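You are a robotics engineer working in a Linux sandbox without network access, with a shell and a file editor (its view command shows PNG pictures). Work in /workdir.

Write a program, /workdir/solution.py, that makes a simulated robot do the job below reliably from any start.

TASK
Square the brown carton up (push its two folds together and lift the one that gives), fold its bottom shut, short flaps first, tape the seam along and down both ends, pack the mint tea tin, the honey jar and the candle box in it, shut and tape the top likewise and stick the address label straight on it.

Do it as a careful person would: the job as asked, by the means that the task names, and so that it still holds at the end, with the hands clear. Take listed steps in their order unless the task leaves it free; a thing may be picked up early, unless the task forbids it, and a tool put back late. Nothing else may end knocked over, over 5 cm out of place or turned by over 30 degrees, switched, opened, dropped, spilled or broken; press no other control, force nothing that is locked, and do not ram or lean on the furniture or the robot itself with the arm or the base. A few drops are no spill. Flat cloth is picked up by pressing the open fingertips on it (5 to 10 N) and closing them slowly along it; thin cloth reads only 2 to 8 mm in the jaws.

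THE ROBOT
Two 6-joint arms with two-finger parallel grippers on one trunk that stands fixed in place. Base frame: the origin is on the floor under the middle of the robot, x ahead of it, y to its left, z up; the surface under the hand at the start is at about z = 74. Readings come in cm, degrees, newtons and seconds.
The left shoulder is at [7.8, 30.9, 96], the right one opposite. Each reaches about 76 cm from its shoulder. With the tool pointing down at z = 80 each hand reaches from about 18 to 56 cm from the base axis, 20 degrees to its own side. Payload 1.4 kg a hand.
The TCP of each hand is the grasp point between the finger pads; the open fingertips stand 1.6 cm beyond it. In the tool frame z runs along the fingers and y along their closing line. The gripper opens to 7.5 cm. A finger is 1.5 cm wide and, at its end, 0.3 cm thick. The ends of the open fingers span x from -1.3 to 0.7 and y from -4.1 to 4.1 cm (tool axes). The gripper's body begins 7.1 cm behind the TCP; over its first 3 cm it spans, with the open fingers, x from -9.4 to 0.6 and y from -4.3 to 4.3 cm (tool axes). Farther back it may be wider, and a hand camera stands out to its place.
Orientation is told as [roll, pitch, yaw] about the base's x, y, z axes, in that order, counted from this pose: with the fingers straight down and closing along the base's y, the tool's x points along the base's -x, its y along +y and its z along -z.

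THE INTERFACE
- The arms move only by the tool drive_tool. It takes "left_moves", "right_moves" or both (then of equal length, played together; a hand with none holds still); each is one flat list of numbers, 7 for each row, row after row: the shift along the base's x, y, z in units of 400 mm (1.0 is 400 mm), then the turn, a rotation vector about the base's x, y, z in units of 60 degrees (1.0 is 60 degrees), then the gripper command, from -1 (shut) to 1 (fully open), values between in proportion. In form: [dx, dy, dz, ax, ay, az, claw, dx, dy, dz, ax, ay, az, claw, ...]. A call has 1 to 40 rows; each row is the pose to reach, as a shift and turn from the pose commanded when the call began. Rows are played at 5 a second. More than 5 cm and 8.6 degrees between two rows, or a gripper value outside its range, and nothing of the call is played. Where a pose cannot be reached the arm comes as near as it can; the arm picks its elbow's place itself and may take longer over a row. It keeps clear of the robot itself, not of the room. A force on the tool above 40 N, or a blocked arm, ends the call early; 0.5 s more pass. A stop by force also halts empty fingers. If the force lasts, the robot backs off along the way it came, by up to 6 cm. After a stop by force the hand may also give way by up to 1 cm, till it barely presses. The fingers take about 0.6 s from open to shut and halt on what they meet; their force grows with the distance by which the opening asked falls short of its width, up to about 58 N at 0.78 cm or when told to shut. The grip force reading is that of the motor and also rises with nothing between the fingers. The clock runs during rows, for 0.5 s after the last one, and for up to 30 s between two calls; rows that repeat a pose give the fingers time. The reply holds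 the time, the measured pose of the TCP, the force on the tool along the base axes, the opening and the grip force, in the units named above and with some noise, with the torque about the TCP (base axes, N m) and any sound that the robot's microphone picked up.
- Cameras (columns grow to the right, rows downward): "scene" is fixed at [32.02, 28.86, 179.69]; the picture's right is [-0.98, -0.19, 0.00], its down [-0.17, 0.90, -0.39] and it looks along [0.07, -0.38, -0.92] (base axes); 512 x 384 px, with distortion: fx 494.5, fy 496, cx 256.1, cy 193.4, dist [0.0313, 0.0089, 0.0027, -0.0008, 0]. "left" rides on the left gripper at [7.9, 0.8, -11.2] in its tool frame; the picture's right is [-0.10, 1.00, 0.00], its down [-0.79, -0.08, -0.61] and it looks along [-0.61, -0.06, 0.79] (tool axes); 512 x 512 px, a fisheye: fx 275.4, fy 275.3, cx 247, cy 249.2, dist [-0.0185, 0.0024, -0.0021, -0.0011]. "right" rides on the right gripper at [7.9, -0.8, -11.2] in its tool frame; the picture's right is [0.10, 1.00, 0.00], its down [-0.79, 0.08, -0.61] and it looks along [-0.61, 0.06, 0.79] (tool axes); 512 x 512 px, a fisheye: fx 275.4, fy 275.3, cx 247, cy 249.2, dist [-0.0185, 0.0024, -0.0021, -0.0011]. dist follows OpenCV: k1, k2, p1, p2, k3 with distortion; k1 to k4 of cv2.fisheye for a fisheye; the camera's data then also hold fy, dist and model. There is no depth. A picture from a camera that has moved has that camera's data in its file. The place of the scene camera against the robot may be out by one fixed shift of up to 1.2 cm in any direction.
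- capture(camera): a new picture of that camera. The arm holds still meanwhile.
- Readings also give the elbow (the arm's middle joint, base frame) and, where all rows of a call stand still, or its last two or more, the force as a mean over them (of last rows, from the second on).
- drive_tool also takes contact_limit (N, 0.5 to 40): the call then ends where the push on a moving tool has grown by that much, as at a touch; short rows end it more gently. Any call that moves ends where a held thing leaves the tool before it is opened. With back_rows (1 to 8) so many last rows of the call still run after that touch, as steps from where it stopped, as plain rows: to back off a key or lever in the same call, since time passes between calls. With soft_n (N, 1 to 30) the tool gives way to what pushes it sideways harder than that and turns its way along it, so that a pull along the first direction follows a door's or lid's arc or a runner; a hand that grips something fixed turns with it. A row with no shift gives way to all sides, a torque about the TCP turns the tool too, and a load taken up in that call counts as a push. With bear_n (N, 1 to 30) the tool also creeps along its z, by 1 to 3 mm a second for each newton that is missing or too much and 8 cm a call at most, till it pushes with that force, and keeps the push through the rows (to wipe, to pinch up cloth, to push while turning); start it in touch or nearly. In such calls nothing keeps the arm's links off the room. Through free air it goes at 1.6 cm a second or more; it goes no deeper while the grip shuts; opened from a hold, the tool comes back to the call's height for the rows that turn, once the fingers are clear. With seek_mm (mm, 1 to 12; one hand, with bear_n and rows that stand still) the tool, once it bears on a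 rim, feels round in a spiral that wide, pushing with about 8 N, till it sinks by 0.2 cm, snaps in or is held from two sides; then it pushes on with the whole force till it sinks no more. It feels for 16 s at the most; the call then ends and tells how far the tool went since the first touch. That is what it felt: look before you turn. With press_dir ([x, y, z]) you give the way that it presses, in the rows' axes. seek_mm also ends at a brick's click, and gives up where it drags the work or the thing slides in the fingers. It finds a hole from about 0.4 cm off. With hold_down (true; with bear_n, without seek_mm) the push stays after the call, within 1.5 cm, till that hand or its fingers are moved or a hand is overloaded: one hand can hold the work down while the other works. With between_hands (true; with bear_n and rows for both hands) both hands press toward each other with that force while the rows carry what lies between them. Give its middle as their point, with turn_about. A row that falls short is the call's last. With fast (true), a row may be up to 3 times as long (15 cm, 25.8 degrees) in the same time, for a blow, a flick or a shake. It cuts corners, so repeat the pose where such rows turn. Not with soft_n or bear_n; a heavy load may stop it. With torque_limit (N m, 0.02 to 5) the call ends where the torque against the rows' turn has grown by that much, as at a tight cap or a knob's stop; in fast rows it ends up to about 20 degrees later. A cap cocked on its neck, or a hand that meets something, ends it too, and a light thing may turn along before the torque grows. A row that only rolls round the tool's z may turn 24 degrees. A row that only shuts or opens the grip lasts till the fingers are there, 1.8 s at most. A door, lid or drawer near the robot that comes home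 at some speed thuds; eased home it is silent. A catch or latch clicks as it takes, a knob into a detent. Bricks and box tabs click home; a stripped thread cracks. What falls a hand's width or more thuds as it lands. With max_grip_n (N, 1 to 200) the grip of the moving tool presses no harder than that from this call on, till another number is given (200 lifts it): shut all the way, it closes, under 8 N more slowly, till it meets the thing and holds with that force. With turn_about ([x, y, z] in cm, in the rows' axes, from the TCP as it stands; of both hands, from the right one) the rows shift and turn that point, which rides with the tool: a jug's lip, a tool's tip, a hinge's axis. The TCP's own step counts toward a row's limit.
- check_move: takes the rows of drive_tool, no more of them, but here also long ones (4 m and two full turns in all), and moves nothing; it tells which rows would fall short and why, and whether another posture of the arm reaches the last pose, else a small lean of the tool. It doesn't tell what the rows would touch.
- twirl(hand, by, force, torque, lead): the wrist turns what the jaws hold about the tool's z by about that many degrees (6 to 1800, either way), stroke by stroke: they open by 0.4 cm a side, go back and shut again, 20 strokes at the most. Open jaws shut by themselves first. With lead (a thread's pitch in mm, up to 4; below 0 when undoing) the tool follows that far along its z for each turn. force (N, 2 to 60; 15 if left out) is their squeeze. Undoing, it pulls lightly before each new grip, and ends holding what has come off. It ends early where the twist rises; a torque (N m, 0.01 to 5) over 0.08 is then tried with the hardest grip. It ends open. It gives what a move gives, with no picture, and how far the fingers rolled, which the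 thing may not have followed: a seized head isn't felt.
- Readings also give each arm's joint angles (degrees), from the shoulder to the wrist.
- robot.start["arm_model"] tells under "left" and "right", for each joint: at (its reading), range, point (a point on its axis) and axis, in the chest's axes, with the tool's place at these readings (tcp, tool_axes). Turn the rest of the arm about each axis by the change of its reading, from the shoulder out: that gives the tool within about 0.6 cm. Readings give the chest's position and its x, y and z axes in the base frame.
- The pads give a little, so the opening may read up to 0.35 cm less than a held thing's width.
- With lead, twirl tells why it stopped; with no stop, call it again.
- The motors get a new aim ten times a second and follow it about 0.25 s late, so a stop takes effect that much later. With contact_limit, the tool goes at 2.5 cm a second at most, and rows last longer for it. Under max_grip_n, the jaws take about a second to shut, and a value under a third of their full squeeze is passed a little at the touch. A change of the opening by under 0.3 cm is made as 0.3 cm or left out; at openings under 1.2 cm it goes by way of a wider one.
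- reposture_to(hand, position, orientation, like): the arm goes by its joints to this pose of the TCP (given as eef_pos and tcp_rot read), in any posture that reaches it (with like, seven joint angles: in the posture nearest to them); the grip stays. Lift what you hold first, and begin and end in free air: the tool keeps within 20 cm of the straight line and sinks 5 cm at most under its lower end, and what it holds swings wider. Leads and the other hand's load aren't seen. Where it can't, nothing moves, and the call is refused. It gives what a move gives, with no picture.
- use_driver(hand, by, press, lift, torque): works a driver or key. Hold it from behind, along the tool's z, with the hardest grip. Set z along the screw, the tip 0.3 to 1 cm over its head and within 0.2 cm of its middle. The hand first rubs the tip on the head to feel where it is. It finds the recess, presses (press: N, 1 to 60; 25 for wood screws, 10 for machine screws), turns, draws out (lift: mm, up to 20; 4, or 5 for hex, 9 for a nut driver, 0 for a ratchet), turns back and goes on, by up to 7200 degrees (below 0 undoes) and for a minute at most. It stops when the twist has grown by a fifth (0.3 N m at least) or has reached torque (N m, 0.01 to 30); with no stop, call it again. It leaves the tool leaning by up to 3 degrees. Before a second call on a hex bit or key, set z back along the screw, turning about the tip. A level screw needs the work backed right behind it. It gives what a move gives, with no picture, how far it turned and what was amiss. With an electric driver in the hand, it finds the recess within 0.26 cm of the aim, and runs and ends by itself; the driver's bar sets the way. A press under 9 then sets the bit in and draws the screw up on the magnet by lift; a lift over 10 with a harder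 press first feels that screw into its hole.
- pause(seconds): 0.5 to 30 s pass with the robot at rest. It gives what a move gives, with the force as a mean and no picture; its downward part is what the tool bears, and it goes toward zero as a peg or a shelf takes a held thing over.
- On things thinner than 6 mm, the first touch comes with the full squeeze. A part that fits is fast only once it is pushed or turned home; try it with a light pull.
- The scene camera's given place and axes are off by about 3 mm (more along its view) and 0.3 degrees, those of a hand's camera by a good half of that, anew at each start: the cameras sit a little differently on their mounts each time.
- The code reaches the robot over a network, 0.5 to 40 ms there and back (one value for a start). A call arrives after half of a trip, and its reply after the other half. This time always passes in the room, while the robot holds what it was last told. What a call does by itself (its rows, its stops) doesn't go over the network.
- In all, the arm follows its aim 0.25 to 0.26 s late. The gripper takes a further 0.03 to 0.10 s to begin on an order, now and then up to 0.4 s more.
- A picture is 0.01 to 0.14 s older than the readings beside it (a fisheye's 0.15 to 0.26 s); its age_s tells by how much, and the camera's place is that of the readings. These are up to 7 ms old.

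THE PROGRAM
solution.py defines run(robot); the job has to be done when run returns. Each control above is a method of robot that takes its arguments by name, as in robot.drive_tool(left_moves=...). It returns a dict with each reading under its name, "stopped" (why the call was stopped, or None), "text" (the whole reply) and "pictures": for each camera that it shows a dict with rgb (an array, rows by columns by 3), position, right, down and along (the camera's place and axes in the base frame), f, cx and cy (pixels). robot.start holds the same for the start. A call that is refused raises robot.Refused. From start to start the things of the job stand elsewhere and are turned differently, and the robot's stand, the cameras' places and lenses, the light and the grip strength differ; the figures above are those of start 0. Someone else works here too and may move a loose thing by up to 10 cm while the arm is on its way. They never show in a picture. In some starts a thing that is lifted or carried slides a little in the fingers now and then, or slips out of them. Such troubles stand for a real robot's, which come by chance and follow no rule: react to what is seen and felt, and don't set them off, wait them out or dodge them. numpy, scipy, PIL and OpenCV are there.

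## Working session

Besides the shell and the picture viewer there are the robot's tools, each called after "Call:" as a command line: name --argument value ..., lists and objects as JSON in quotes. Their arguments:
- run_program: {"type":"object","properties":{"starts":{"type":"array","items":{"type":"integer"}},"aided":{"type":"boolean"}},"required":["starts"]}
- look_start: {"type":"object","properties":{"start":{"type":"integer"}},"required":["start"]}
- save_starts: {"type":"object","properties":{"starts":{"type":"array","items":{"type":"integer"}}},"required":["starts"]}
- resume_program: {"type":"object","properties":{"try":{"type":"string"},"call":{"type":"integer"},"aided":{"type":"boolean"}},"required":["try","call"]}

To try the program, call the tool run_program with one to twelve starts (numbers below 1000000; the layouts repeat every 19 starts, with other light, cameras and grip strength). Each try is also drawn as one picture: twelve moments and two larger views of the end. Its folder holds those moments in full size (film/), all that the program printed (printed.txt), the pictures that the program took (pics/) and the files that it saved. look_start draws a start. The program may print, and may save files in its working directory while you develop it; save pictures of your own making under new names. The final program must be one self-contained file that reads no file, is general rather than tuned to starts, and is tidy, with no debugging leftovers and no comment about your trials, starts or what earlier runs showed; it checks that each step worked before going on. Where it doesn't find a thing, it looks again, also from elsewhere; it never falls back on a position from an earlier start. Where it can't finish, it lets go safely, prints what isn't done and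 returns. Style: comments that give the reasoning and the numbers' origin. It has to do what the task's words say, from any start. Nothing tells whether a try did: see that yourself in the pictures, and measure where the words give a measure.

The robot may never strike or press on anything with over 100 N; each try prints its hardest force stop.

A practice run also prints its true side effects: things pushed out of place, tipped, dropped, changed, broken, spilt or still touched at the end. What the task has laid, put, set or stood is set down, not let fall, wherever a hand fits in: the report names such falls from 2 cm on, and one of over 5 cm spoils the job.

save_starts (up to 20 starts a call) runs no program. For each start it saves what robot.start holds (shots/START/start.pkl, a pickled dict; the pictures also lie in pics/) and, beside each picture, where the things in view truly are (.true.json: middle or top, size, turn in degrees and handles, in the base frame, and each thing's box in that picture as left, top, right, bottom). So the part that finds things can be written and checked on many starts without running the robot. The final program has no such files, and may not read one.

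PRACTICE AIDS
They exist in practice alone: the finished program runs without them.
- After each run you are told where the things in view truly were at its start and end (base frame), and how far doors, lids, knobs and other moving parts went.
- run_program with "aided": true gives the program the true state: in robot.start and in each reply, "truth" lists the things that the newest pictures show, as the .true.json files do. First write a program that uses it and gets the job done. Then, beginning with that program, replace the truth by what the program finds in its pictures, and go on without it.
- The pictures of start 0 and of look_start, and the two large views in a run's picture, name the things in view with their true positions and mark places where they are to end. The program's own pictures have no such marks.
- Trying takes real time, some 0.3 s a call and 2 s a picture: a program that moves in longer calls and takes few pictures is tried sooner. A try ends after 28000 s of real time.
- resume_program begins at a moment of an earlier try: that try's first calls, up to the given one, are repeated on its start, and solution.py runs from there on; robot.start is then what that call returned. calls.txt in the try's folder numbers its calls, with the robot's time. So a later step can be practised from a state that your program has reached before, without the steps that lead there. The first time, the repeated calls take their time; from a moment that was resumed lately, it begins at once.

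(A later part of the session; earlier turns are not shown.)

```bash
cd /workdir && cat p/k_tape.py
```

```text
# ---------------------------------------------------------------- taping

TOP, END, ROLLER_RADIUS = HEIGHT / 2 + BOARD, LENGTH / 2 + BOARD / 2, 1.2


@dataclass
class Face:
    """A face of the shut carton as the roller runs over it, in the carton's frame."""
    way: np.ndarray
    inward: np.ndarray
    height: float          # from the carton's middle
    edge: float            # where it ends, along the way
    leans: tuple           # places along the way, and the gun's lean there: 90 is upright, 0 with the handle level to the left

    def spot(self, along, off=0.0):
        """The roller's middle and the gun's lean."""
        return self.way * along - self.inward * (self.height + ROLLER_RADIUS + off), np.interp(along, *self.leans)


# The roll touches a face once the handle trails by 41 degrees; the wrist does not have the range for much less than that.
RIGHT_END = Face(Z, -X, END, TOP, ((0.5, 5), (124, 118)))
SEAM = Face(-X, -Z, TOP, END, ((-11, -7, -2, 4, 9.5), (118, 100, 95, 70, 38)))
LEFT_END = Face(-Z, X, END, math.inf, ((0,), (36,)))
HANDOVER, TAPE_END, CUT_LEAN = -2, 1.5, 55
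READY, SIGHTING = (vec(15.5, 0, 10.5), 102), (vec(15.5, 0, 7.5), 110)
FIRST_HALF = [RIGHT_END.spot(-2.8, 2.6), RIGHT_END.spot(TOP), SEAM.spot(HANDOVER + 1)]
SECOND_HALF = [SEAM.spot(HANDOVER), SEAM.spot(4), SEAM.spot(END), LEFT_END.spot(-TOP, 1), LEFT_END.spot(TAPE_END), (LEFT_END.spot(TAPE_END, 1)[0], CUT_LEAN)]


def gun_pose(carton, point, lean):
    R, (g, G) = carton.R @ ry(lean) @ rx(90), WORK_GRIPS[carton.under]
    return carton.at(*point) + R @ (g - ROLLER), R @ G


def work_place(bench, carton, wish, give, room):
    """A place where the carton can be folded and taped: the stroke takes nearly all the range of the right wrist."""
    arm, space = bench.right, Space(BODY + boxes_of(bench.others('carton', GUN.name)))
    held, arm.held = arm.held, in_hand(GUN_BALLS, *WORK_GRIPS[carton.under])

    def awkward(places):
        cartons = replace(carton, x=places[:, 0], y=places[:, 1], yaw=places[:, 2])
        total = norm((places - wish) / give) ** 2
        for spot in [READY, *FIRST_HALF[:2], *SECOND_HALF[2:]]:
            total = posture_cost(arm, *gun_pose(cartons, *spot), HANDLE_WIDTH, space, total, room=2.5, keep=150)
        return total - norm((places - wish) / give) ** 2

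    place = bench.best_place(carton, wish, give, np.vstack([balls(rectangle(0, 0, 0, LENGTH, WIDTH, 4)[:, 0], 3), room]), awkward)
    arm.held = held
    return place


class Stroke:
    """The tape gun on its way over the carton.

    At the roller the arm yields a centimetre to each newton, and the tape drags with 2 to 6 N. So the gun goes in short
    steps, each of which makes up for the lag and the drift of the last, and it feels where the edges are.
    """

    def __init__(self, bench):
        self.rig, self.arm, self.carton = bench.rig, bench.right, bench.carton
        self.face, self.lean, self.aside, self.drag = RIGHT_END, READY[1], 0.0, 1.2
        self.bench = bench  # DEV

    @property
    def roller(self):
        (p, R), (_, g, G) = self.arm.pose, self.arm.cargo
        return (p + R @ ((ROLLER - g) @ G) - self.carton.at()) @ self.carton.R

    def go(self, point, lean, press=0.0, pull=0.0, **options):
        p, R = gun_pose(self.carton, point + self.aside * Y, lean)
        force = self.carton.R @ (self.face.inward * press + self.face.way * pull)
        self.rig.move(self.arm, (p, R, np.r_[force, np.cross(self.carton.at(*point) - p, force)]), **options)
        self.lean, self.aside = lean, np.clip(self.aside - 0.6 * self.roller[1], -2.5, 2.5)
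        show_roller(self, point, press, pull)  # DEV

    def land(self):
        """Drawn backward, the gun cuts the tape, so it has to be moving up when it first touches."""
        self.go(*RIGHT_END.spot(-2.8, 2.6), hold=2)
        self.go(*RIGHT_END.spot(-2, 0.5))
        self.go(*RIGHT_END.spot(-1), 3)

    def roll(self, until):
        """Rolls to this place on the face, or till the roller sinks over its edge. Returns how deep the face was felt to lie."""
        face = self.face
        aim, level = self.roller @ face.way, self.roller @ face.inward
        while self.roller @ face.way < until - 0.7:
            ending = self.roller @ face.way > face.edge - 2.8
            aim += 0.7 if ending else 1.5
            self.go(*face.spot(aim), 4 if ending else 5.5, self.drag)
            lag, depth = aim - self.roller @ face.way, self.roller @ face.inward
            if ending and depth > level + 0.9:
                break
            if lag > 4 or depth > 2 - face.height:
                raise Trouble('the tape gun does not roll along the carton')
            self.drag, level = np.clip(self.drag + 0.7 * lag, -2, 8), level if ending else depth
        return level + ROLLER_RADIUS

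    def roll_onto(self, face):
        """Rolls over the edge onto the next face. The roller leaps off there, and is brought back so that no part stays bare."""
        along = self.roll(self.face.edge + 4) + 1.3
        self.face, self.drag = face, max(self.drag, 1)
        pull = self.drag if self.roller @ face.way < along else 0
        for _ in range(4):
            self.go(*face.spot(along, 0.3), 0, pull)
            lag = along - self.roller @ face.way
            if abs(lag) < 0.6:
                break
            pull = np.clip(pull + 0.9 * lag, -2, 8)
        for press in (3, 5.5):
            self.go(*face.spot(along), press, pull)

    def cut(self):
        """Leant far back over the tape, the gun cuts it about 2 cm behind the roller."""
        for lean in (44, CUT_LEAN):
            self.go(self.face.spot(self.roller @ self.face.way)[0], lean, 4)

    def leave(self):
        u, _, w = self.roller - 3 * self.face.inward
        self.go(vec(u, 0, w + 1), self.lean)
        self.go(vec(u - self.face.inward[0], 0, 10.5), np.clip(self.lean, 60, 115))
        self.go(*READY, step=2)


def steadying_pose(bench, spots, gap, above, low, high, wish):
    """A pose in which the left hand can press on the shut carton while the gun passes these spots.

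    low, high and wish: its u and v, the way that it leans, how far, and its turn about the fingers.
    """
    left, right, carton = bench.left, bench.right, replace(bench.carton, near=90, far=90)
    space = bench.space('carton').plus(work=carton.boxes())
    for spot in spots:
        space = space.beside(right, right.solve(*gun_pose(carton, *spot))[0], HANDLE_WIDTH)

    def pose(x):
        return tip_at(carton.at(0, 0, TOP) + x[..., :2] @ carton.R.T[:2], carton.R @ rz(x[..., 2]) @ ry(-x[..., 3]) @ rz(x[..., 4]) @ DOWN)

    def cost(arm, x):
        total = 4 * norm((x - wish) / np.subtract(high, low)) ** 2 + strain(arm.solve(*raised(pose(x), above))[1])
        return posture_cost(arm, *pose(x), gap, space, total, keep=700)

    return pose(best_hand([left], cost, low, high, 'hold the carton for the tape gun')[1])


def sight_gun(view, carton, felt):
    """The carton where the right arm has to take it to be, so that the roller runs on the seam.

    The view looks along the seam at the roller. felt: the roller's place by the arm's readings, which may be 2 cm out.
    """
    def tints(u, v, w):
        return view.read(view.tint, view.camera.project(carton.at() + point_of(u, v, w) @ carton.R.T))

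    def tape(tints_beside):
        """How much deeper in colour than both its sides a band of the tape's width, 4.8 cm, is."""
        return np.min([(tints_beside(2 * side) - tints_beside(2.8 * side)) @ (0, 1, 1) for side in (-1, 1)], 0)

    lines, u = grid(np.arange(-2, 2, 0.05), np.arange(-0.14, 0.14, 0.005)), np.arange(-10, 4, 0.5)
    v = lines[:, :1] + lines[:, 1:] * (u + 6)
    crack = (np.minimum(tints(u, v - 0.3, TOP), tints(u, v + 0.3, TOP)) - tints(u, v, TOP))[..., 0]
    offset, slope = peak(lines, np.clip(np.maximum(crack, tape(lambda off: tints(u, v + off, TOP))), 0, 0.4).mean(1))
    spots = grid(np.arange(-4.5, 4.5, 0.1), np.arange(4, 9, 0.25))
    found = tape(lambda off: tints(felt[0], spots[:, :1] + off, spots[:, 1:] + np.linspace(-1, 1, 7))).mean(1)
    print('  SIGHT seam %.1f %.1f roller' % (offset, np.degrees(slope)), peak(spots, found), '%.2f' % found.max())  # DEV
    if found.max() < 0.4:
        raise Trouble("the tape gun's roller is not to be seen")
    beside = peak(spots, found)[0] - offset - slope * (felt[0] + 6)
    x, y, _ = carton.at(0, felt[1] - beside - slope * felt[0])
    return replace(carton, x=x, y=y, yaw=carton.yaw + math.degrees(slope))


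def tape_seam(bench):
    """Tapes up the right end, along the seam and down the left end, while the left hand holds flaps and carton."""
    rig, left, right = bench.rig, bench.left, bench.right

    def press(pose, gap, above):
        travel(rig, left, raised(pose, above), bench.space(), gap)
        rig.settle(left)
        rig.move(left, *[(*raised(pose, up), -16 * Z * (1 - up / 7)) for up in np.linspace(4, 0, 9)], hold=2)
        if left.lag[2] > 1.5:
            raise Trouble('the long flaps do not go down')

    def lift():
        left.trim = np.zeros(6)
        rig.shift(left, 3 * Z)

    park(rig, left, bench.space())
    take_gun(bench, WORK_GRIPS[bench.carton.under])
    travel(rig, right, gun_pose(bench.carton, *READY), bench.space())
    bench.view(left, bench.carton.at(4, 0, 6), bench.space(), Z - 1.3 * bench.carton.R[:, 0], 34)
    bench.look(bench.carton, left)
    # First the open hand presses on both long flaps, leant so that its camera looks along the seam between the fingers.
    on_flaps = steadying_pose(bench, FIRST_HALF[1:], 7, 6.5, (-7, -0.1, -10, 32, -1), (-5, 0.1, 10, 46, 1), (-6, 0, 0, 36, 0))
    beside_seam = steadying_pose(bench, SECOND_HALF, 0, 4, (-9, 5.2, -120, 10, -180), (4, 6, 30, 75, 180), (-5, 5.5, -45, 30, 0))
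    press(on_flaps, 7, 6.5)
    travel(rig, right, gun_pose(bench.note(replace(bench.carton, near=90, far=90)), *SIGHTING), bench.space(), hold=3)
    stroke = Stroke(bench)
    stroke.carton = sight_gun(View(rig.capture('left'), rig), bench.carton, stroke.roller)
    Dev.pics[-1].sight = bench.carton, Stroke(bench).roller, true_roller(bench), right.pose; show_roller(stroke, SIGHTING[0], 0, 0)  # DEV
    try:
        stroke.land()
        stroke.roll_onto(SEAM)
        stroke.roll(HANDOVER)
        # The tape now holds the flaps. It would drag the carton along while the left hand makes way, so the gun stops pulling.
        stroke.go(*SEAM.spot(stroke.roller @ SEAM.way), 5.5)
        lift()
        press(beside_seam, 0, 4)
        stroke.roll_onto(LEFT_END)
        stroke.roll(TAPE_END)
        stroke.cut()
    finally:
        # The carton is held until the gun is far off, so that tape that has not been cut tears instead of lifting it.
        stroke.leave()
        set_down(bench, right)
    lift()
    park(rig, left, bench.space())
    check_tape(bench)


def check_tape(bench):
    """Looks at the carton from both ends. The tape is of a deeper orange than the card beside it: by 0.11 or more."""
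    carton = bench.carton
    cameras = [bench.view(arm, carton.at(-8 * arm.side, 0, 3), bench.space(), Z - 1.2 * arm.side * carton.R[:, 0], 30) for arm in bench.rig.arms]
    views = [View(camera, bench.rig) for camera in cameras + [bench.rig.capture('scene')]]
    carton = bench.note(locate(views, carton, 6, 20, bench.others('carton'))[0])
    parts = {'right end': grid([END], [4, 3.5, 3, 2.5]), 'seam': grid(np.arange(-10, 11), [TOP]), 'left end': grid([-END], [4, 3.5, 3, 2.5])}
    parts.update({'R': grid([END], np.arange(4, -4, -0.5)), 'L': grid([-END], np.arange(4, -4, -0.5))}); parts = dict(sorted(parts.items()))  # DEV
    for name, spots in parts.items():
        points = np.array([[carton.at(u, v, w) for v in (-5, -1, 1, 5)] for u, w in spots])
        seen = np.array([view.sees(points.reshape(-1, 3), carton.boxes()).reshape(-1, 4).min(1) for view in views])
        deeper = np.array([view.read(view.tint, view.camera.project(points))[..., 2] @ (-0.5, 0.5, 0.5, -0.5) for view in views])
        print('  TAPE', name, ' '.join('%d' % v for v in 100 * (deeper * seen).max(0)), seen.mean(1))  # DEV
        if len(name) == 1: continue  # DEV
        if ((deeper * seen).max(0) > 0.07).mean() < 0.9:
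            raise Trouble(f"the carton's {name} is not taped")
    bench.note(replace(carton, taped=True))
```

```bash
cd /workdir && cat p/i_square.py
```

```text
# ---------------------------------------------------------------- squaring the carton up

def part_way(carton, change, share):
    """The carton when this share of a change to its fields is made."""
    return replace(carton, **{name: getattr(carton, name) * (1 - share) + to * share for name, to in change.items()})


def flat_place(bench):
    """Where the flat carton leaves room for a leaning hand at each fold, and far enough out to be taken by a flap."""
    flat = bench.carton
    outline = rectangle(0, 0, 0, LENGTH + WIDTH, HEIGHT + 2 * FLAP, 4)[:, 0]
    hands = grid([-26.5, -23, 21], [-6, -2, 2, 6], [5])
    wish = (np.clip(flat.x, 39, 43), np.clip(flat.y, -26, -20), np.clip(flat.yaw, -90, -78))
    gun = bench.things.pop(GUN.name)
    place = bench.best_place(flat, wish, (2, 4, 6), np.vstack([balls(outline, 1.5), balls(hands, 3.5)]))
    bench.note(gun)
    return place


def fold_points(carton, skew):
    """Fingertip points: at the lower left crease, and beside the upper right one when the walls stand at this angle.

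    The flat carton gives at 15 to 25 N if the right finger bears on the upper board of its fold. On the lower one it locks.
    """
    R = rz(carton.yaw)
    crease = vec(carton.x, carton.y, TABLE) + R @ X * (LENGTH - WIDTH * cos(carton.skew)) / 2
    height = WIDTH * sin(skew) - np.interp(skew, (FLAT, 30), (0.4, 1.7))
    return crease + R @ vec(-LENGTH - 0.25, 0, 0.1), crease + R @ vec(0.45 + WIDTH * cos(skew), 0, height)


def open_carton(bench):
    """Slides the carton into the open between the fingers, pushes its folds together and lifts the right one."""
    enough = 45 - 3 * bench.failures
    if bench.carton.skew > enough or not bench.carton.lying:
        return
    rig, left, right = bench.rig, bench.left, bench.right
    place, force = flat_place(bench), min(27 + 2 * bench.failures, 31)
    # The stages, at keys 0 to 2: as it lies, at its new place, and open as far as the left finger lets it.
    start = bench.carton.skew if bench.carton.skew > 10 else FLAT
    skews = (start, start, 102)

    def state(key):
        return part_way(bench.carton, dict(x=place.x, y=place.y, yaw=place.yaw), min(key, 1))

    def rotations(most, *leans):
        """The fingers' flat side toward the fold, with a lean from leans[key] across it, and at most this one along it."""
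        def choose(key):
            along, out, flip = grid(np.linspace(-1, 1, 13) * (most if key == 1 else 30), leans[key], (0, 180)).T
            return rz(state(key).yaw) @ rx(along) @ ry(out) @ rz(90 + flip) @ DOWN
        return choose

    # The left finger leans out of the rising wall's way. The right one stands upright: its wedge then meets the upper board.
    choices = {left: rotations(10, (-4, -10, -16, -22, -28), (-30,), (-39,)), right: rotations(30, (-4, 1), (1,), (6,))}
    paths = {arm: lambda key, i=i: fold_points(state(key), np.interp(key, range(3), skews))[i] for i, arm in ((1, right), (0, left))}
    things = Space(BODY + boxes_of(bench.others('carton')), [TABLE_TOP])
    poses, level = {}, {left: 0, right: 0}

    def pose(arm, key, out=0.0, up=0.0, squeeze=0.0):
        p, R = poses[arm](key)
        inward = rz(state(key).yaw) @ X * arm.side
        # The left finger is kept on the table, or it rides up over the thin fold.
        return p - inward * out + Z * (up + level[arm]), R, inward * squeeze + (inward * 2 - Z * (2 + squeeze / 10)) * (arm is left and up == 0)

    def hover(_):
        poses.update(plan_tips(rig, paths, range(3), lambda arm, key: things, choices, stiff=6))
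        return {arm: pose(arm, 0, out=1, up=6)[:2] for arm in paths}

    def go(keys, squeezes, **options):
        rig.follow({arm: [pose(arm, key, squeeze=push) for key, push in np.broadcast(keys, squeezes)] for arm in paths}, **options)

    def swing(*angles):
        """The squeeze that holds the carton open falls as it opens, as in a toggle. Returns how much closer the fingers have come than planned."""
        angles = np.concatenate([np.linspace(a, b, 2 + int(abs(b - a) / 3)) for a, b in zip(angles, angles[1:])])
        keys = np.interp(angles, skews[1:], (1, 2))
        go(keys, np.interp(angles, (10, 14, 22, 30, 45, 60, 72), (force, force - 3, 17, 11, 6, 3.5, 2)) if start == FLAT else 3)
        return slack()

    def slack():
        print('  slack', '%.1f' % ((left.lag - right.lag) @ rz(place.yaw) @ X))  # DEV
        return (left.lag - right.lag) @ rz(place.yaw) @ X

    bench.approach('carton', hover, gap=0)
    rig.follow({arm: [pose(arm, 0, out=1, up=1.5), pose(arm, 0, out=1, up=0.2), pose(arm, 0, out=1)] for arm in paths})
    if start == FLAT:
        # The fold is only 0.8 cm thick, so the right finger feels for the table. After a failure it stays lower.
        rig.move(right, (*pose(right, 0, out=1, up=-0.5)[:2], -3 * Z), hold=3)
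        level[right] = np.clip(right.lag[2], -0.7, 0.7) - 0.3 * (bench.failures % 2)
        print('  level %.1f' % right.lag[2])  # DEV
    for keys in ((0, 0, 0), np.linspace(0, 1, 9)):
        go(keys, 5 if start == FLAT else 2, step=0.6)
        if slack() > 3:
            raise Trouble("a finger slipped off the carton's fold")
    opened = replace(bench.note(place), skew=50).slid(WIDTH / 2 * (cos(50) - cos(start)))
    bench.doubts = [opened]
    if start == FLAT:
        # The right fold is raised a little, so that it is free to give while the squeeze grows.
        go(np.interp((FLAT, FLAT, 5, 7.5, 10), skews[1:], (1, 2)), (8, 11, 14, 14, 14))
        for push in np.linspace(17, force, 5):
            go(np.interp([10], skews[1:], (1, 2)), push, hold=2)
    # Where the carton has only tilted up, flat as it was, the fingers stay too far apart.
    if swing(max(start, 10), max(start, 45)) < -1.2:
        go(np.linspace(1.4, 1, 12), 6)
        rig.follow({arm: [pose(arm, 1, out=2, up=1)] for arm in paths})
        raise Trouble('the carton does not open')
    swing(45, skews[2])
    rig.robot.pause(seconds=8)
    # The right finger may have slid over the upper fold, so it stays high until it is past it.
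    high, last = np.interp((62, 44), skews[1:], (1, 2))
    go(np.linspace(2, high, 9), 0)
    rig.follow({left: [pose(left, last), pose(left, last, out=1.5, up=1.5)], right: [pose(right, high, out=5, up=0.5), pose(right, last, out=1.5)]})
    park(rig, left, bench.space('carton').plus(opened.boxes()))
    # Right before the shoulder its flap is hard to reach, so it is pushed into the room that the left hand has left.
    room = [box_distance(opened.slid(-far).edges()[0], things.things).min() for far in range(25)]
    far = next(far for far in range(25) if opened.slid(-far).y > -21 or room[far] < min(3.5, room[0] - 0.5) or far == 24)
    bench.doubts = [opened.slid(-far)]
    rig.move(right, pose(right, last, out=-far), pose(right, last, out=3 - far))
    if bench.settle_doubt(skew=14).skew < enough:
        raise Trouble('the carton does not stay open')


def pinch(carton, name, x, bend=0, back=0):
    """A pose with a flap between the jaws, or that far back from there, the hand bent against the flap by this angle.

    x: offset along the hinge, the hand's turn in the flap's plane, a half turn about the fingers, and the grip's depth.
    """
    hinge, out, _ = carton.flap(name, getattr(carton, name))
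    _, up, fold = carton.flap(name, getattr(carton, name) + bend)
    along = np.cross(fold, up)
    R = np.stack([along, fold, up], -1) @ ry(x[..., 1]) @ rz(180 * (x[..., 2] > 0)) @ DOWN
    return hinge + along * x[..., :1] + out * (FLAP - x[..., 3:4]) + unit(out + 2 * up) * back, R


def cramp(x):
    """The cost of a pinch in which the flap's edge comes near the gripper's body, 7.1 cm behind the pads, or the camera."""
    R = ry(x[:, 1]) @ rz(180 * (x[:, 2] > 0)) @ DOWN
    points = point_of(x[:, 0], 0, -x[:, 3]) + np.array([R @ vec(-9.4, 0, -7.1), R @ vec(-4.5, 0, -7.1), R @ vec(8.6, 0, -12.1)])
    room = box_distance(points, [box((0, 0, -FLAP), (LENGTH, LENGTH, 2 * FLAP))]).T - (0, 0, 2)
    return 30 * np.maximum(1.2 - room.min(1), 0) ** 2


def take_flaps(rig, poses):
    """Shuts the jaws of each arm on a flap. poses(back): {arm: pose}."""
    rig.follow({arm: [poses(6)[arm], pose] for arm, pose in poses(0).items()})
    if max(norm(arm.lag) for arm in poses(0)) > 1.8:
        raise Trouble("a finger met the edge of the carton's flap")
    for arm in poses(0):
        arm.grip = 0
    rig.follow({arm: [pose] for arm, pose in poses(0).items()}, hold=6, max_grip_n=30)
    if min(arm.gap for arm in poses(0)) < 0.15:
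        raise Trouble("the fingers missed the carton's flap")


class FlapGrips:
    """Each hand holds one of two opposite flaps. Their moves are told as changes to the carton's fields."""

    def __init__(self, bench, names, farthest, last):
        """Takes the flaps. farthest: the largest change that the hands will have to make. last: where they will let go."""
        self.bench, self.rig, self.last, self.plans = bench, bench.rig, last, {}
        self.names = dict(zip(self.rig.arms, names if names == SHORT else names[::-1]))
        carton = bench.approach('carton', lambda carton: self.plan(carton, replace(carton, **farthest)), gap=4.5, skew=4)
        take_flaps(self.rig, lambda back: self.poses(carton, back))

    def pose(self, arm, carton, x, back):
        """x[4]: how far the hand leans outward at least, which keeps the two apart while the carton is still narrow."""
        name = self.names[arm]
        return pinch(carton, name, x, np.clip(-x[..., 4] - getattr(carton, name), -20, 0), back)

    def poses(self, carton, back=0):
        return {arm: self.pose(arm, carton, x, back) for arm, x in self.plans.items()}

    def plan(self, carton, farthest):
        self.plans.clear()
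        for arm in self.rig.arms * 2:
            other, reach = self.rig.other(arm), 7 if self.names[arm] in LONG else 4

            def cost(x):
                total = norm(x[:, [0, 1, 4]] / (3, 20, 8)) ** 2 + 3 * (3.5 - x[:, 3]) + cramp(x)
                for now, back in ((carton, 0), (carton, 6), (farthest, 0), (replace(carton, **self.last), 6)):
                    loose = [now.boxes()[4 + (SHORT + LONG).index(name)] for name in SHORT + LONG if name not in self.names.values()]
                    space = self.bench.space('carton').plus(work=loose)
                    if other in self.plans:
                        space = space.beside(other, other.solve(*self.pose(other, now, self.plans[other], back))[0], 4.5)
                    total = posture_cost(arm, *self.pose(arm, now, x, back), 4.5, space, total, 1.5, 200)
                return total

            self.plans[arm], least = search(cost, (-reach, -55, -1, 2.2, 0), (reach, 55, 1, 3.5, 20), 800, 3)
            cost(self.plans[arm][None]); print('  hand pair', arm.name, self.plans[arm], '%.0f' % least)  # DEV
        return self.poses(carton, 6)

    def go(self, change, **options):
        """The flaps swing round their hinges, so the way is taken in steps of a few degrees."""
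        carton = self.bench.carton
        count = 1 + int(max(abs(to - getattr(carton, name)) for name, to in change.items()) / 6)
        way = [self.poses(part_way(carton, change, share)) for share in np.arange(1, count + 1) / count]
        self.rig.follow({arm: [poses[arm] for poses in way] for arm in self.plans}, **options)
        self.bench.note(replace(carton, **change))

    def let_go(self):
        """Waits until the creases have set, and eases the flaps back to where they will stay."""
        self.rig.robot.pause(seconds=7)
        for arm in self.rig.arms:
            arm.trim = np.zeros(6)
        self.go(self.last)
        for arm in self.rig.arms:
            arm.grip = 3.5
        self.go(self.last, hold=3)
        self.rig.follow({arm: [pose] for arm, pose in self.poses(self.bench.carton, 6).items()}, step=1.5)


def shear(bench, held):
    """Each hand takes a long flap of the standing carton, and they move past each other till the walls meet at this angle.

    The flaps are bent outward meanwhile, which clears the way for the short ones.
    """
    grips = FlapGrips(bench, LONG, dict(skew=held, near=-55, far=-55), dict(skew=90, near=-20, far=-20))
    grips.go(dict(near=-20, far=-20))
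    grips.go(dict(skew=held), hold=6, steer=bench.rig.arms)
    grips.go(dict(near=-55, far=-55), hold=3)
    grips.go(dict(near=-5, far=-5))
    grips.let_go()
    return bench.look(bench.carton, *bench.rig.arms, aim=True, skew=14)


def stands_at(carton, place):
    return not carton.lying and norm((carton.x - place.x, carton.y - place.y)) < 2.5 and abs(carton.yaw - place.yaw) < 5


def slide(bench, place):
    """Takes the carton by both long flaps and slides it over the table to this place."""
    if not stands_at(bench.carton, place):
        there = dict(x=place.x, y=place.y, yaw=place.yaw, near=-20, far=-20)
        grips = FlapGrips(bench, LONG, there, there)
        grips.go(there, hold=6, steer=bench.rig.arms)
        grips.let_go()
        if not stands_at(bench.look(bench.carton, *bench.rig.arms, aim=True), place):
            raise Trouble('the carton has not come to its place')


def set_square(bench):
    """Card springs back by a third, so the creases have to be held at about 140 degrees to stay square."""
    held = 142
    for _ in range(4):
        if abs(bench.carton.skew - 90) < 4:
            return
        before = bench.carton.skew
        skew = shear(bench, held if before < 90 else 65).skew
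        held = min(held + (90 - skew) / 0.62, 155)
    raise Trouble('the carton does not stay square')


# ---------------------------------------------------------------- turning it over

def best_hand(arms, cost, low, high, what):
    """The arm and the parameters with the least cost(arm, rows of parameters)."""
    plans = {arm: search(lambda x: cost(arm, x), low, high, 700, 4) for arm in arms}
    arm = min(plans, key=lambda arm: plans[arm][1])
    cost(arm, plans[arm][0][None]); print('  hand', what, arm.name, plans[arm][0], *['%.0f' % plan[1] for plan in plans.values()])  # DEV
    if plans[arm][1] > 150:
        raise Trouble(f'no hand can {what}')
    return arm, plans[arm][0]


def carry(bench, place, arms):
    """Takes the carton by its far long flap, the upper one as it lies, and stands it at this place with that end up.

    The hand keeps its hold; returns a function that lets go.
    """
    rig, plan = bench.rig, []

    def state(carton, x, share):
        """x[4] and x[5]: the flap's bend as the carton lies and as it stands, which spares the wrist its extremes."""
        bent = replace(carton, far=-x[..., 4]) if carton.lying else carton
        return part_way(bent, dict(x=place.x, y=place.y, yaw=place.yaw, lying=0, far=x[..., 5] if carton.lying else carton.far), share)

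    def pose(carton, x, share, back=0):
        if share:
            return pinch(state(carton, x, share), 'far', x, 0, back)
        return pinch(carton, 'far', x, state(carton, x, 0).far - carton.far, back)

    def hover(carton):
        def cost(arm, x):
            space = bench.space('carton').beside(rig.other(arm))
            # Held beside its centre of mass, the carton would turn in the jaws.
            total = norm((x[:, [0, 1, 4, 5]] - (WIDTH / 2 * cos(carton.skew), 0, 0, 0)) / (2, 25, 14, 6)) ** 2 + 2 * (3.5 - x[:, 3]) + cramp(x)
            for share, up, back in (0, 0, 0), (0, 0, 6), (1, 0, 0), (1, 0, 6), (0.25, 4, 0), (0.5, 4, 0), (0.75, 4, 0), (1, 4, 0):
                p, R = pose(carton, x, share, back)
                work = () if up else state(carton, x[0], share).boxes()[:7]
                total = posture_cost(arm, p + up * carton.lying * Z, R, 4, space.plus(work=work), total, 1.5)
            return total

        plan[:] = arm, x = best_hand(arms, cost, (-6, -50, -1, 2.4, 5, 0), (7, 50, 1, 3.5, 48, 15), 'take the carton by its flap')
        return {arm: pose(carton, x, 0, 6)}

    def let_go():
        rig.jaws(arm, 3)
        rig.move(arm, pose(carton, x, 1, 6), step=1.5)

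    for arm in rig.arms:
        park(rig, arm, bench.space())
    carton = bench.approach('carton', hover, gap=6)
    arm, x = plan
    take_flaps(rig, lambda back: {arm: pose(carton, x, 0, back)})
    bench.doubts = [carton] if carton.lying else []
    bench.note(replace(state(carton, x, 1), far=0 if carton.lying else carton.far))
    way = [pose(carton, x, share) for share in np.linspace(0.01, 1, 10)]
    rig.move(arm, *[(p + Z * min(4, 2 + i) * carton.lying, R) for i, (p, R) in enumerate(way)], step=1.5)
    rig.settle(arm)
    rig.move(arm, way[-1], step=0.6, hold=2)
    return let_go


def stand_up(bench, place):
    if not stands_at(bench.carton, place):
        carry(bench, place, bench.rig.arms)()
        if bench.look(bench.carton, *bench.rig.arms, aim=True, skew=8).lying:
            raise Trouble('the carton does not stand')


def tip_over(bench):
    """Tips the carton off its open flaps and onto its far wall, by pressing on its taped bottom near that edge.

    At 30 degrees or a little more the flaps slip back on the table, so it lies down almost in place.
    """
    rig, arm, plan = bench.rig, bench.right, []

    def press(carton, x, angle, slip=0):
        """x: the hand's outward lean at the start and 11 cm farther out, its lean along the edge and a half turn.

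        slip: how far the flaps have come back. The hand's narrow side faces the rising bottom.
        """
        lever = rx(-angle) @ vec(0, -2, HEIGHT + FLAP + 0.1)
        lean = x[..., 0] + (x[..., 1] - x[..., 0]) * (lever[1] + 2 - slip) / 11
        R = carton.R @ rx(lean) @ rz(180 * (x[..., 3] > 0)) @ ry(x[..., 2]) @ DOWN
        return *tip_at(carton.at(*lever + (0, WIDTH / 2 + 0.2 - slip, -HEIGHT / 2 - FLAP)), R), -5 * carton.R @ unit(lever)

    def hover(carton):
        def cost(_, x):
            space, total = bench.space('carton').beside(bench.left), norm(x[:, :3] / (15, 8, 15)) ** 2
            for angle, slip, up in (42, 0, 0), (0, 0, 0), (0, 0, 3), (52, 8, 0), (52, 8, 6):
                pose = raised(press(carton, x, angle, slip), up)
                total = posture_cost(arm, *pose, 0, space.plus(work=() if angle else carton.boxes()), total, 1.5, keep=100)
            return total

        plan[:] = best_hand([arm], cost, (-10, -10, -30, -1), (30, 45, 10, 1), 'tip the carton over')[1:]
        return {arm: raised(press(carton, *plan, 0), 3)}

    park(rig, bench.left, bench.space())
    carton = bench.approach('carton', hover, gap=0)
    rig.move(arm, raised(press(carton, *plan, 0), 2))
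    rig.settle(arm)
    # Once it lies, the open end counts as the upper one.
    bench.doubts = [Carton(*carton.at(0, 8, 0)[:2], carton.yaw, under=90, lying=1)]
    rig.move(arm, press(carton, *plan, 0)[:2], *[press(carton, *plan, angle) for angle in (0, 0, 0, *range(18))])
    borne = arm.lag[2]
    for angle in range(18, 43, 3):
        rig.move(arm, press(carton, *plan, angle))
        print('  tip', angle, fmt(arm.lag @ carton.R))  # DEV
        if arm.lag[2] < borne - 1.5:
            break
    rig.move(arm, press(carton, *plan, 52, 8)[:2], raised(press(carton, *plan, 52, 8), 6), step=0.6)
    if not bench.settle_doubt(skew=6).lying:
        raise Trouble('the carton does not tip over')
```

```bash
cd /workdir && cat p/j_flaps.py p/h_gun.py; cat i_square_clasp.bak | sed -n '/def clasp/,/^def [a-z_]*(/p' | head -80
```

```text
# ---------------------------------------------------------------- the flaps

def rest_angle(held):
    """Where a flap comes to rest after it has been held at this angle for some seconds, as measured."""
    return 0.62 * held - 3.5 * np.sign(held)


def push_flaps(bench, jobs, push, holding=None, avoid=None):
    """Pushes flaps round their hinges with the fingertips, which stay there. Returns their ways back.

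    jobs: {arm: (flap, angle, offset along its hinge)}. holding: the force with which the other hand presses the carton down,
    or 0 if it grips it. avoid: {arm: more boxes to keep clear of at the end}.
    """
    rig, carton = bench.rig, bench.carton
    way = {arm: np.sign(to - getattr(carton, name)) for arm, (name, to, _) in jobs.items()}

    def angle(arm, share):
        name, to, _ = jobs[arm]
        return np.interp(share, (0, 1), (getattr(carton, name) - 18 * way[arm], to))

    def moved(arm, share):
        return max(0, (angle(arm, share) - getattr(carton, jobs[arm][0])) * way[arm])

    def state(share):
        return replace(carton, **{name: getattr(carton, name) + moved(arm, share) * way[arm] for arm, (name, _, _) in jobs.items()})

    def point(arm, share):
        name, _, offset = jobs[arm]
        hinge, out, fold = carton.flap(name, angle(arm, share))
        # A flap that leans toward the finger is met by its edge.
        radius = FLAP - np.interp(angle(arm, share) * way[arm], (-55, -20), (0.4, 1.7))
        return hinge + out * radius - fold * 0.4 * way[arm] + unit(carton.wall(name)[1]) * offset

    def force(arm, share):
        return carton.flap(jobs[arm][0], angle(arm, share))[2] * way[arm] * push * min(1, moved(arm, share) / (15 if jobs[arm][0] in SHORT else 45))

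    def space_at(arm, share):
        return bench.space('carton').plus(work=state(share).boxes() + (avoid or {}).get(arm, []) * (share == 1))

    span = max(abs(angle(arm, 1) - angle(arm, 0)) for arm in jobs)
    keys = np.linspace(0, 1, 2 + int(span / 40)).tolist()
    poses = plan_tips(rig, {arm: lambda share, arm=arm: point(arm, share) for arm in jobs}, keys, space_at)
    starts = {arm: backed(poses[arm](0), 2.5) for arm in jobs}
    bring(rig, {arm: start if arm.solve(*start)[1] > 1 else poses[arm](0) for arm, start in starts.items()}, bench.space(), 0)
    for arm in jobs:
        rig.settle(arm)
    # A finger that falls behind slides toward the hinge and shoves the carton away, so they go in short steps.
    shares = np.linspace(0, 1, int(span / 2.2))
    paths = {arm: [(*poses[arm](share), force(arm, share)) for share in shares] for arm in jobs}
    if holding is not None:
        paths[rig.other(arm)] = [(*rig.other(arm).goal, -force(arm, share) * (1, 1, 0) - holding * Z) for share in shares]
    rig.follow(paths, steer=list(jobs if holding else paths))
    bench.note(state(1))
    ways_back = {}
    for arm, (name, to, _) in jobs.items():
        free = np.interp(rest_angle(to) * way[arm] - 15, (angle(arm, 0) * way[arm], to * way[arm]), (0, 1))
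        ways_back[arm] = [poses[arm](share) for share in np.linspace(1, free, 8)]
    return ways_back


def let_flaps_go(bench, ways_back, names):
    """Waits until the creases have set, and takes the fingers back as the flaps spring after them."""
    bench.rig.robot.pause(seconds=8)
    for arm in ways_back:
        arm.trim = np.zeros(6)
    bench.rig.follow(ways_back)
    bench.note(replace(bench.carton, **{name: rest_angle(getattr(bench.carton, name)) for name in names}))
    for arm in ways_back:
        back_off(bench.rig, arm, bench.space(), 3)


def inspect(bench, names, *arms):
    """Looks at the carton and measures the angles of these flaps."""
    carton = bench.look(bench.carton, *arms, aim=True, skew=3)
    for name in names:
        angle, score = flap_angle(bench.views, carton, name, -75, 125)
        print(f'  FLAPS {name} {angle:.0f} ({score:.2f}) | true', flaps_text())  # DEV
        if score > 0.22 and (name in LONG or min(carton.near, carton.far) < 25):
            carton = replace(carton, **{name: angle})
    return bench.note(carton)


def bend_until(bench, names, angle, push, done):
    """Bends opposite flaps until done(angles) says that they stand right. Both at once, so that the light carton stays put."""
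    arms = bench.rig.arms if names == SHORT else bench.rig.arms[::-1]
    for tries_left in (3, 2, 1, 0):
        if done(vec(*[getattr(bench.carton, name) for name in names])).all():
            return
        if not tries_left:
            raise Trouble(f'the {" and ".join(names)} flaps do not stay as they are bent')
        let_flaps_go(bench, push_flaps(bench, {arm: (name, angle, 0) for arm, name in zip(arms, names)}, push), names)
        inspect(bench, names, *arms)


def spread_flaps(bench):
    """Bends the flaps outward, to make room for the hand."""
    bend_until(bench, LONG, -60, 5, lambda angles: angles < -18)
    bend_until(bench, SHORT, -60, 3, lambda angles: angles < -18)


def fold_short_top_flaps(bench):
    """The goods keep the left flap from being bent far enough to stay, so the left hand holds it. Returns a function that lets go."""
    rig, left, right = bench.rig, bench.left, bench.right
    covering = [replace(bench.carton, near=angle).boxes()[6] for angle in (50, 70, 90)]
    back = push_flaps(bench, {left: ('left', 100, 3), right: ('right', 156, 2)}, 3.5, avoid={left: covering})
    rig.move(left, (*left.goal, -6 * Z))
    let_flaps_go(bench, {right: back[right]}, ['right'])
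    if inspect(bench, ['right'], right).right < 87:
        let_flaps_go(bench, push_flaps(bench, {right: ('right', 162, 2)}, 3.5, holding=6), ['right'])
        if inspect(bench, ['right'], right).right < 85:
            raise Trouble('the right flap does not stay down')

    def let_go():
        left.trim = np.zeros(6)
        rig.move(left, backed(left.goal, 5))
        bench.note(replace(bench.carton, left=90))

    return let_go


def fold_shut(bench, fold_short_flaps):
    """Folds all four flaps. The long ones spring back halfway, and are pressed down as they are taped.

    fold_short_flaps(bench) leaves the left hand holding the carton, and returns a function that lets go.
    """
    rig, carton = bench.rig, bench.carton
    if min(carton.near, carton.far) > 35:
        return
    first, second = jobs = [(bench.right, ('near', 89, 3)), (bench.left, ('far', 89, -3))]
    let_go = holding = None
    if max(carton.near, carton.far) < 25:
        if min(carton.left, carton.right) < 87:
            bend_until(bench, LONG, -35, 4, lambda angles: angles < -3)
        let_go, holding = fold_short_flaps(bench), 6 if carton.under else 0
    elif carton.far > carton.near:
        second, first = jobs
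    # The hand that has shut one long flap holds the carton down by it while the other is shut.
    back = push_flaps(bench, dict([first]), 5, holding)
    rig.move(first[0], (*first[0].goal, -12 * Z))
    if let_go:
        let_go()
    back.update(push_flaps(bench, dict([second]), 5, holding=12))
    let_flaps_go(bench, back, LONG)
    carton = inspect(bench, LONG, *rig.arms)
    if min(carton.near, carton.far) <= 35:
        raise Trouble('the long flaps do not stay as they are bent')
# ---------------------------------------------------------------- carrying things

def in_hand(filling, g, G):
    """A thing's balls in the frame of a tool that has this pose in the thing's."""
    return np.c_[(filling[:, :3] - g) @ G, filling[:, 3]]


def pick_up(bench, arm, name, grip, gaps, squeeze, filling, load):
    """Lifts a thing. grip(thing): the tool's pose in its frame. gaps: of the open jaws and with the thing between them.

    filling: balls that fill it. load: its weight and its centre of mass. Both are in its frame.
    """
    rig, plan = bench.rig, []

    def hover(thing):
        plan[:] = g, G = grip(thing)
        return {arm: (thing.at(*g) + 7.5 * Z, thing.R @ G)}

    thing = bench.approach(name, hover, gap=gaps[0])
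    g, G = plan
    rig.move(arm, (thing.at(*g) + 3 * Z, thing.R @ G), step=1.5)
    rig.settle(arm)
    rig.shift(arm, -3 * Z, step=0.8, hold=1)
    rig.jaws(arm, 0, max_grip_n=squeeze)
    if abs(arm.gap - gaps[1]) > 0.4:
        raise Trouble(f'the fingers missed the {name}')
    arm.cargo = bench.things.pop(name), g, G
    arm.held, arm.load = in_hand(filling, g, G), (load[0], (load[1] - g) @ G)
    rig.shift(arm, 6 * Z, step=1.5)


def set_down(bench, arm, place=None):
    """Sets what the hand carries on the table: at this place, or where it came from."""
    rig, (thing, g, G) = bench.rig, arm.cargo
    place = place or thing
    travel(rig, arm, (place.at(*g) + 4 * Z, place.R @ G), bench.space())
    rig.settle(arm)
    rig.shift(arm, -4 * Z, step=0.8, hold=1)
    arm.let_go()
    bench.note(place)
    rig.jaws(arm, max(6, arm.gap + 1.5))
    rig.shift(arm, 8 * Z, step=2, hold=2)
    return bench.look(place, arm)


def withdraw(bench):
    """Ends whatever the hands were at: they put back what they carry, let go of the carton and go to their sides."""
    rig = bench.rig
    for arm in rig.arms:
        arm.trim = np.zeros(6)
        if arm.cargo and arm.gap < 1:
            # It has slipped out, and will be looked for under the hand.
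            (thing, g, G), (p, R) = arm.cargo, arm.pose
            x, y, _ = p - R @ G.T @ g
            bench.note(replace(thing, x=x, y=y, yaw=thing.yaw + rotvec(R @ G.T @ thing.R.T)[2]))
            arm.let_go()
        elif not arm.cargo and arm.grip == 0 and arm.gap > 0.15:
            rig.jaws(arm, max(3.5, arm.gap + 1.5))
    for arm in rig.arms * 2:
        with suppress(Stopped):       # if one arm is in the other's way, that one gets free at its second turn
            back_off(rig, arm, bench.space(), 4)
    for arm in sorted(rig.arms, key=lambda arm: bool(arm.cargo)):
        if arm.cargo:
            set_down(bench, arm)
        park(rig, arm, bench.space().plus(boxes_of(bench.doubts)))


# ---------------------------------------------------------------- the tape gun

# In the gun's frame: where its handle is gripped, its roller, and its centre of mass (from the torque that it causes).
HANDLE, ROLLER, GUN_MASS, GUN_WEIGHT = vec(-5.5, -1.7, 2.5), vec(14, -4.9, 2.9), vec(3, 0.3, 2.6), 4.2
HANDLE_WIDTH = 2.17
GUN_BALLS = np.vstack([balls(ring(3.65, 1.05, 2.9, 2.8, 8)[:, 0], 2.7), balls(grid([-14, -11, -8], [-1.65], [2.9]), 1.6),
                       balls(grid([10], [-2], [1.6, 4.2]), 1.5), balls(grid([14], [-4.9], [1.4, 4.4]), 1.2)])
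# Only with the hand's camera toward the roller does the wrist have the range for a whole seam. As the gun lies at first,
# the wrist cannot turn that far, so it is first laid aside at another angle with the plain grip.
# The work grips go by the angle of the flaps underneath: once they are shut, the carton is lower and the hand has to lean more.
# It then grips nearer to the handle's end, which its body would meet.
PLAIN_GRIP = HANDLE, ry(-18) @ DOWN
WORK_GRIPS = {0: (HANDLE, ry(-20) @ rz(180) @ DOWN), 90: (HANDLE + (-2, 0, 0.6), ry(-32) @ rz(180) @ DOWN)}


def take_gun(bench, grip):
    pick_up(bench, bench.right, GUN.name, lambda _: grip, (6, HANDLE_WIDTH), 200, GUN_BALLS, (GUN_WEIGHT, GUN_MASS))


def lay_gun_aside(bench, flat):
    """Lays the gun out of the way of the flat carton's next place, and so that it can be taken up for work."""
    arm, gun = bench.right, bench.things[GUN.name]
    room = np.vstack([GUN_BALLS + (0, 0, 0, 2), GUN_BALLS * (1, 1, 0, 0)])

    def awkward(places):
        guns = replace(gun, x=places[:, 0], y=places[:, 1], yaw=places[:, 2])
        margins = [arm.solve(guns.at(*g) + up * Z, guns.R @ G)[1] for g, G in (PLAIN_GRIP, *WORK_GRIPS.values()) for up in (0, 8)]
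        near = box_distance(guns.placed(GUN_BALLS[:, :3]), flat.boxes()[:4]) - GUN_BALLS[:, 3]
        return 3 * strain(np.min(margins, 0)) + 2 * np.maximum(8 - near.min(1), 0) ** 2

    place = bench.best_place(gun, (gun.x, min(gun.y, -58), gun.yaw + 15), (5, 5, 20), room, awkward)
    take_gun(bench, PLAIN_GRIP)
    set_down(bench, arm, place)
def clasp(bench, place, tip=0):
    """Lifts the empty carton between its end walls, and sets it down at this place; on its far wall if tip is 1.

    The open right hand turns it, and the left fingertips are a pivot.
    """
    rig, plans, gaps = bench.rig, {}, {bench.left: 0, bench.right: 6}

    def state(carton, share):
        return part_way(carton, dict(x=place.x, y=place.y, yaw=place.yaw, lying=-tip), share)

    def pose(arm, carton, x, share, off=0.0):
        """x: the side of the wall that the hand comes from, its lean against the wall's normal, its turn about the fingers,
        and the share of the carton's tipping that it stays behind. The centre of mass lies 1 cm toward the open flaps."""
        now = state(carton, share)
        turn, behind = (180 * (x[..., 2] > 0), 0) if gaps[arm] else (x[..., 2], x[..., 3])
        R = now.R @ rx(x[..., 0] + 90 * tip * share * behind) @ ry(arm.side * (x[..., 1] - 90)) @ rz(turn) @ DOWN
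        return tip_at(now.at(-arm.side * (LENGTH / 2 + 0.6 + off), 0, -1), R)

    def hover(carton):
        def cost(arm, x):
            total, other = (x[:, 1] / 50) ** 2 + x[:, 3], rig.other(arm)
            for share, off in (0, 0), (1, 0), (0.5, 0), (0, 2.5), (1, 2.5):
                space = bench.space('carton').plus(work=state(carton, share).boxes())
                if other in plans:
                    space = space.beside(other, other.solve(*pose(other, carton, plans[other], share))[0], gaps[other])
                total = posture_cost(arm, *pose(arm, carton, x, share, off), gaps[arm], space, total, keep=200)
            return total

        plans.clear()
        for arm in rig.arms:
            plans[arm] = best_hand([arm], cost, (-60, 15, -180, 0), (100, 75, 180, 1), 'clasp the carton')[1]
        return {arm: pose(arm, carton, x, 0, 2.5) for arm, x in plans.items()}

    def go(*stages):
        """Each stage: the share of the way, the height above it, the fingers' distance from the walls and the squeeze."""
        rig.follow({arm: [(*raised(pose(arm, carton, x, share, off), up), state(carton, share).R[:, 0] * arm.side * squeeze + Z * up / 4)
                          for share, up, off, squeeze in stages] for arm, x in plans.items()}, step=0.7, hold=2)

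    carton = bench.approach('carton', hover, gap=0)
    rig.jaws(bench.right, gaps[bench.right])
    for arm in rig.arms:
        rig.settle(arm)
    go(*[(0, 0, 0, squeeze) for squeeze in range(0, 15, 2)])
    if (bench.left.lag - bench.right.lag) @ carton.R[:, 0] > 3.5:
        raise Trouble("a finger slipped off the carton's wall")
    # Once it lies, the open end counts as the upper one.
    bench.doubts = [Carton(place.x, place.y, place.yaw, under=90, lying=1) if tip else state(carton, 1)]
    go(*[(share, 2, 0, 14) for share in np.linspace(0, 1, 10)], *[(1, 0, 0, squeeze) for squeeze in (14, 14, 9, 5, 2)], (1, 0, 2.5, 0))
    if bench.settle_doubt(skew=6).lying != tip:
        raise Trouble('the carton has not been tipped over')
```

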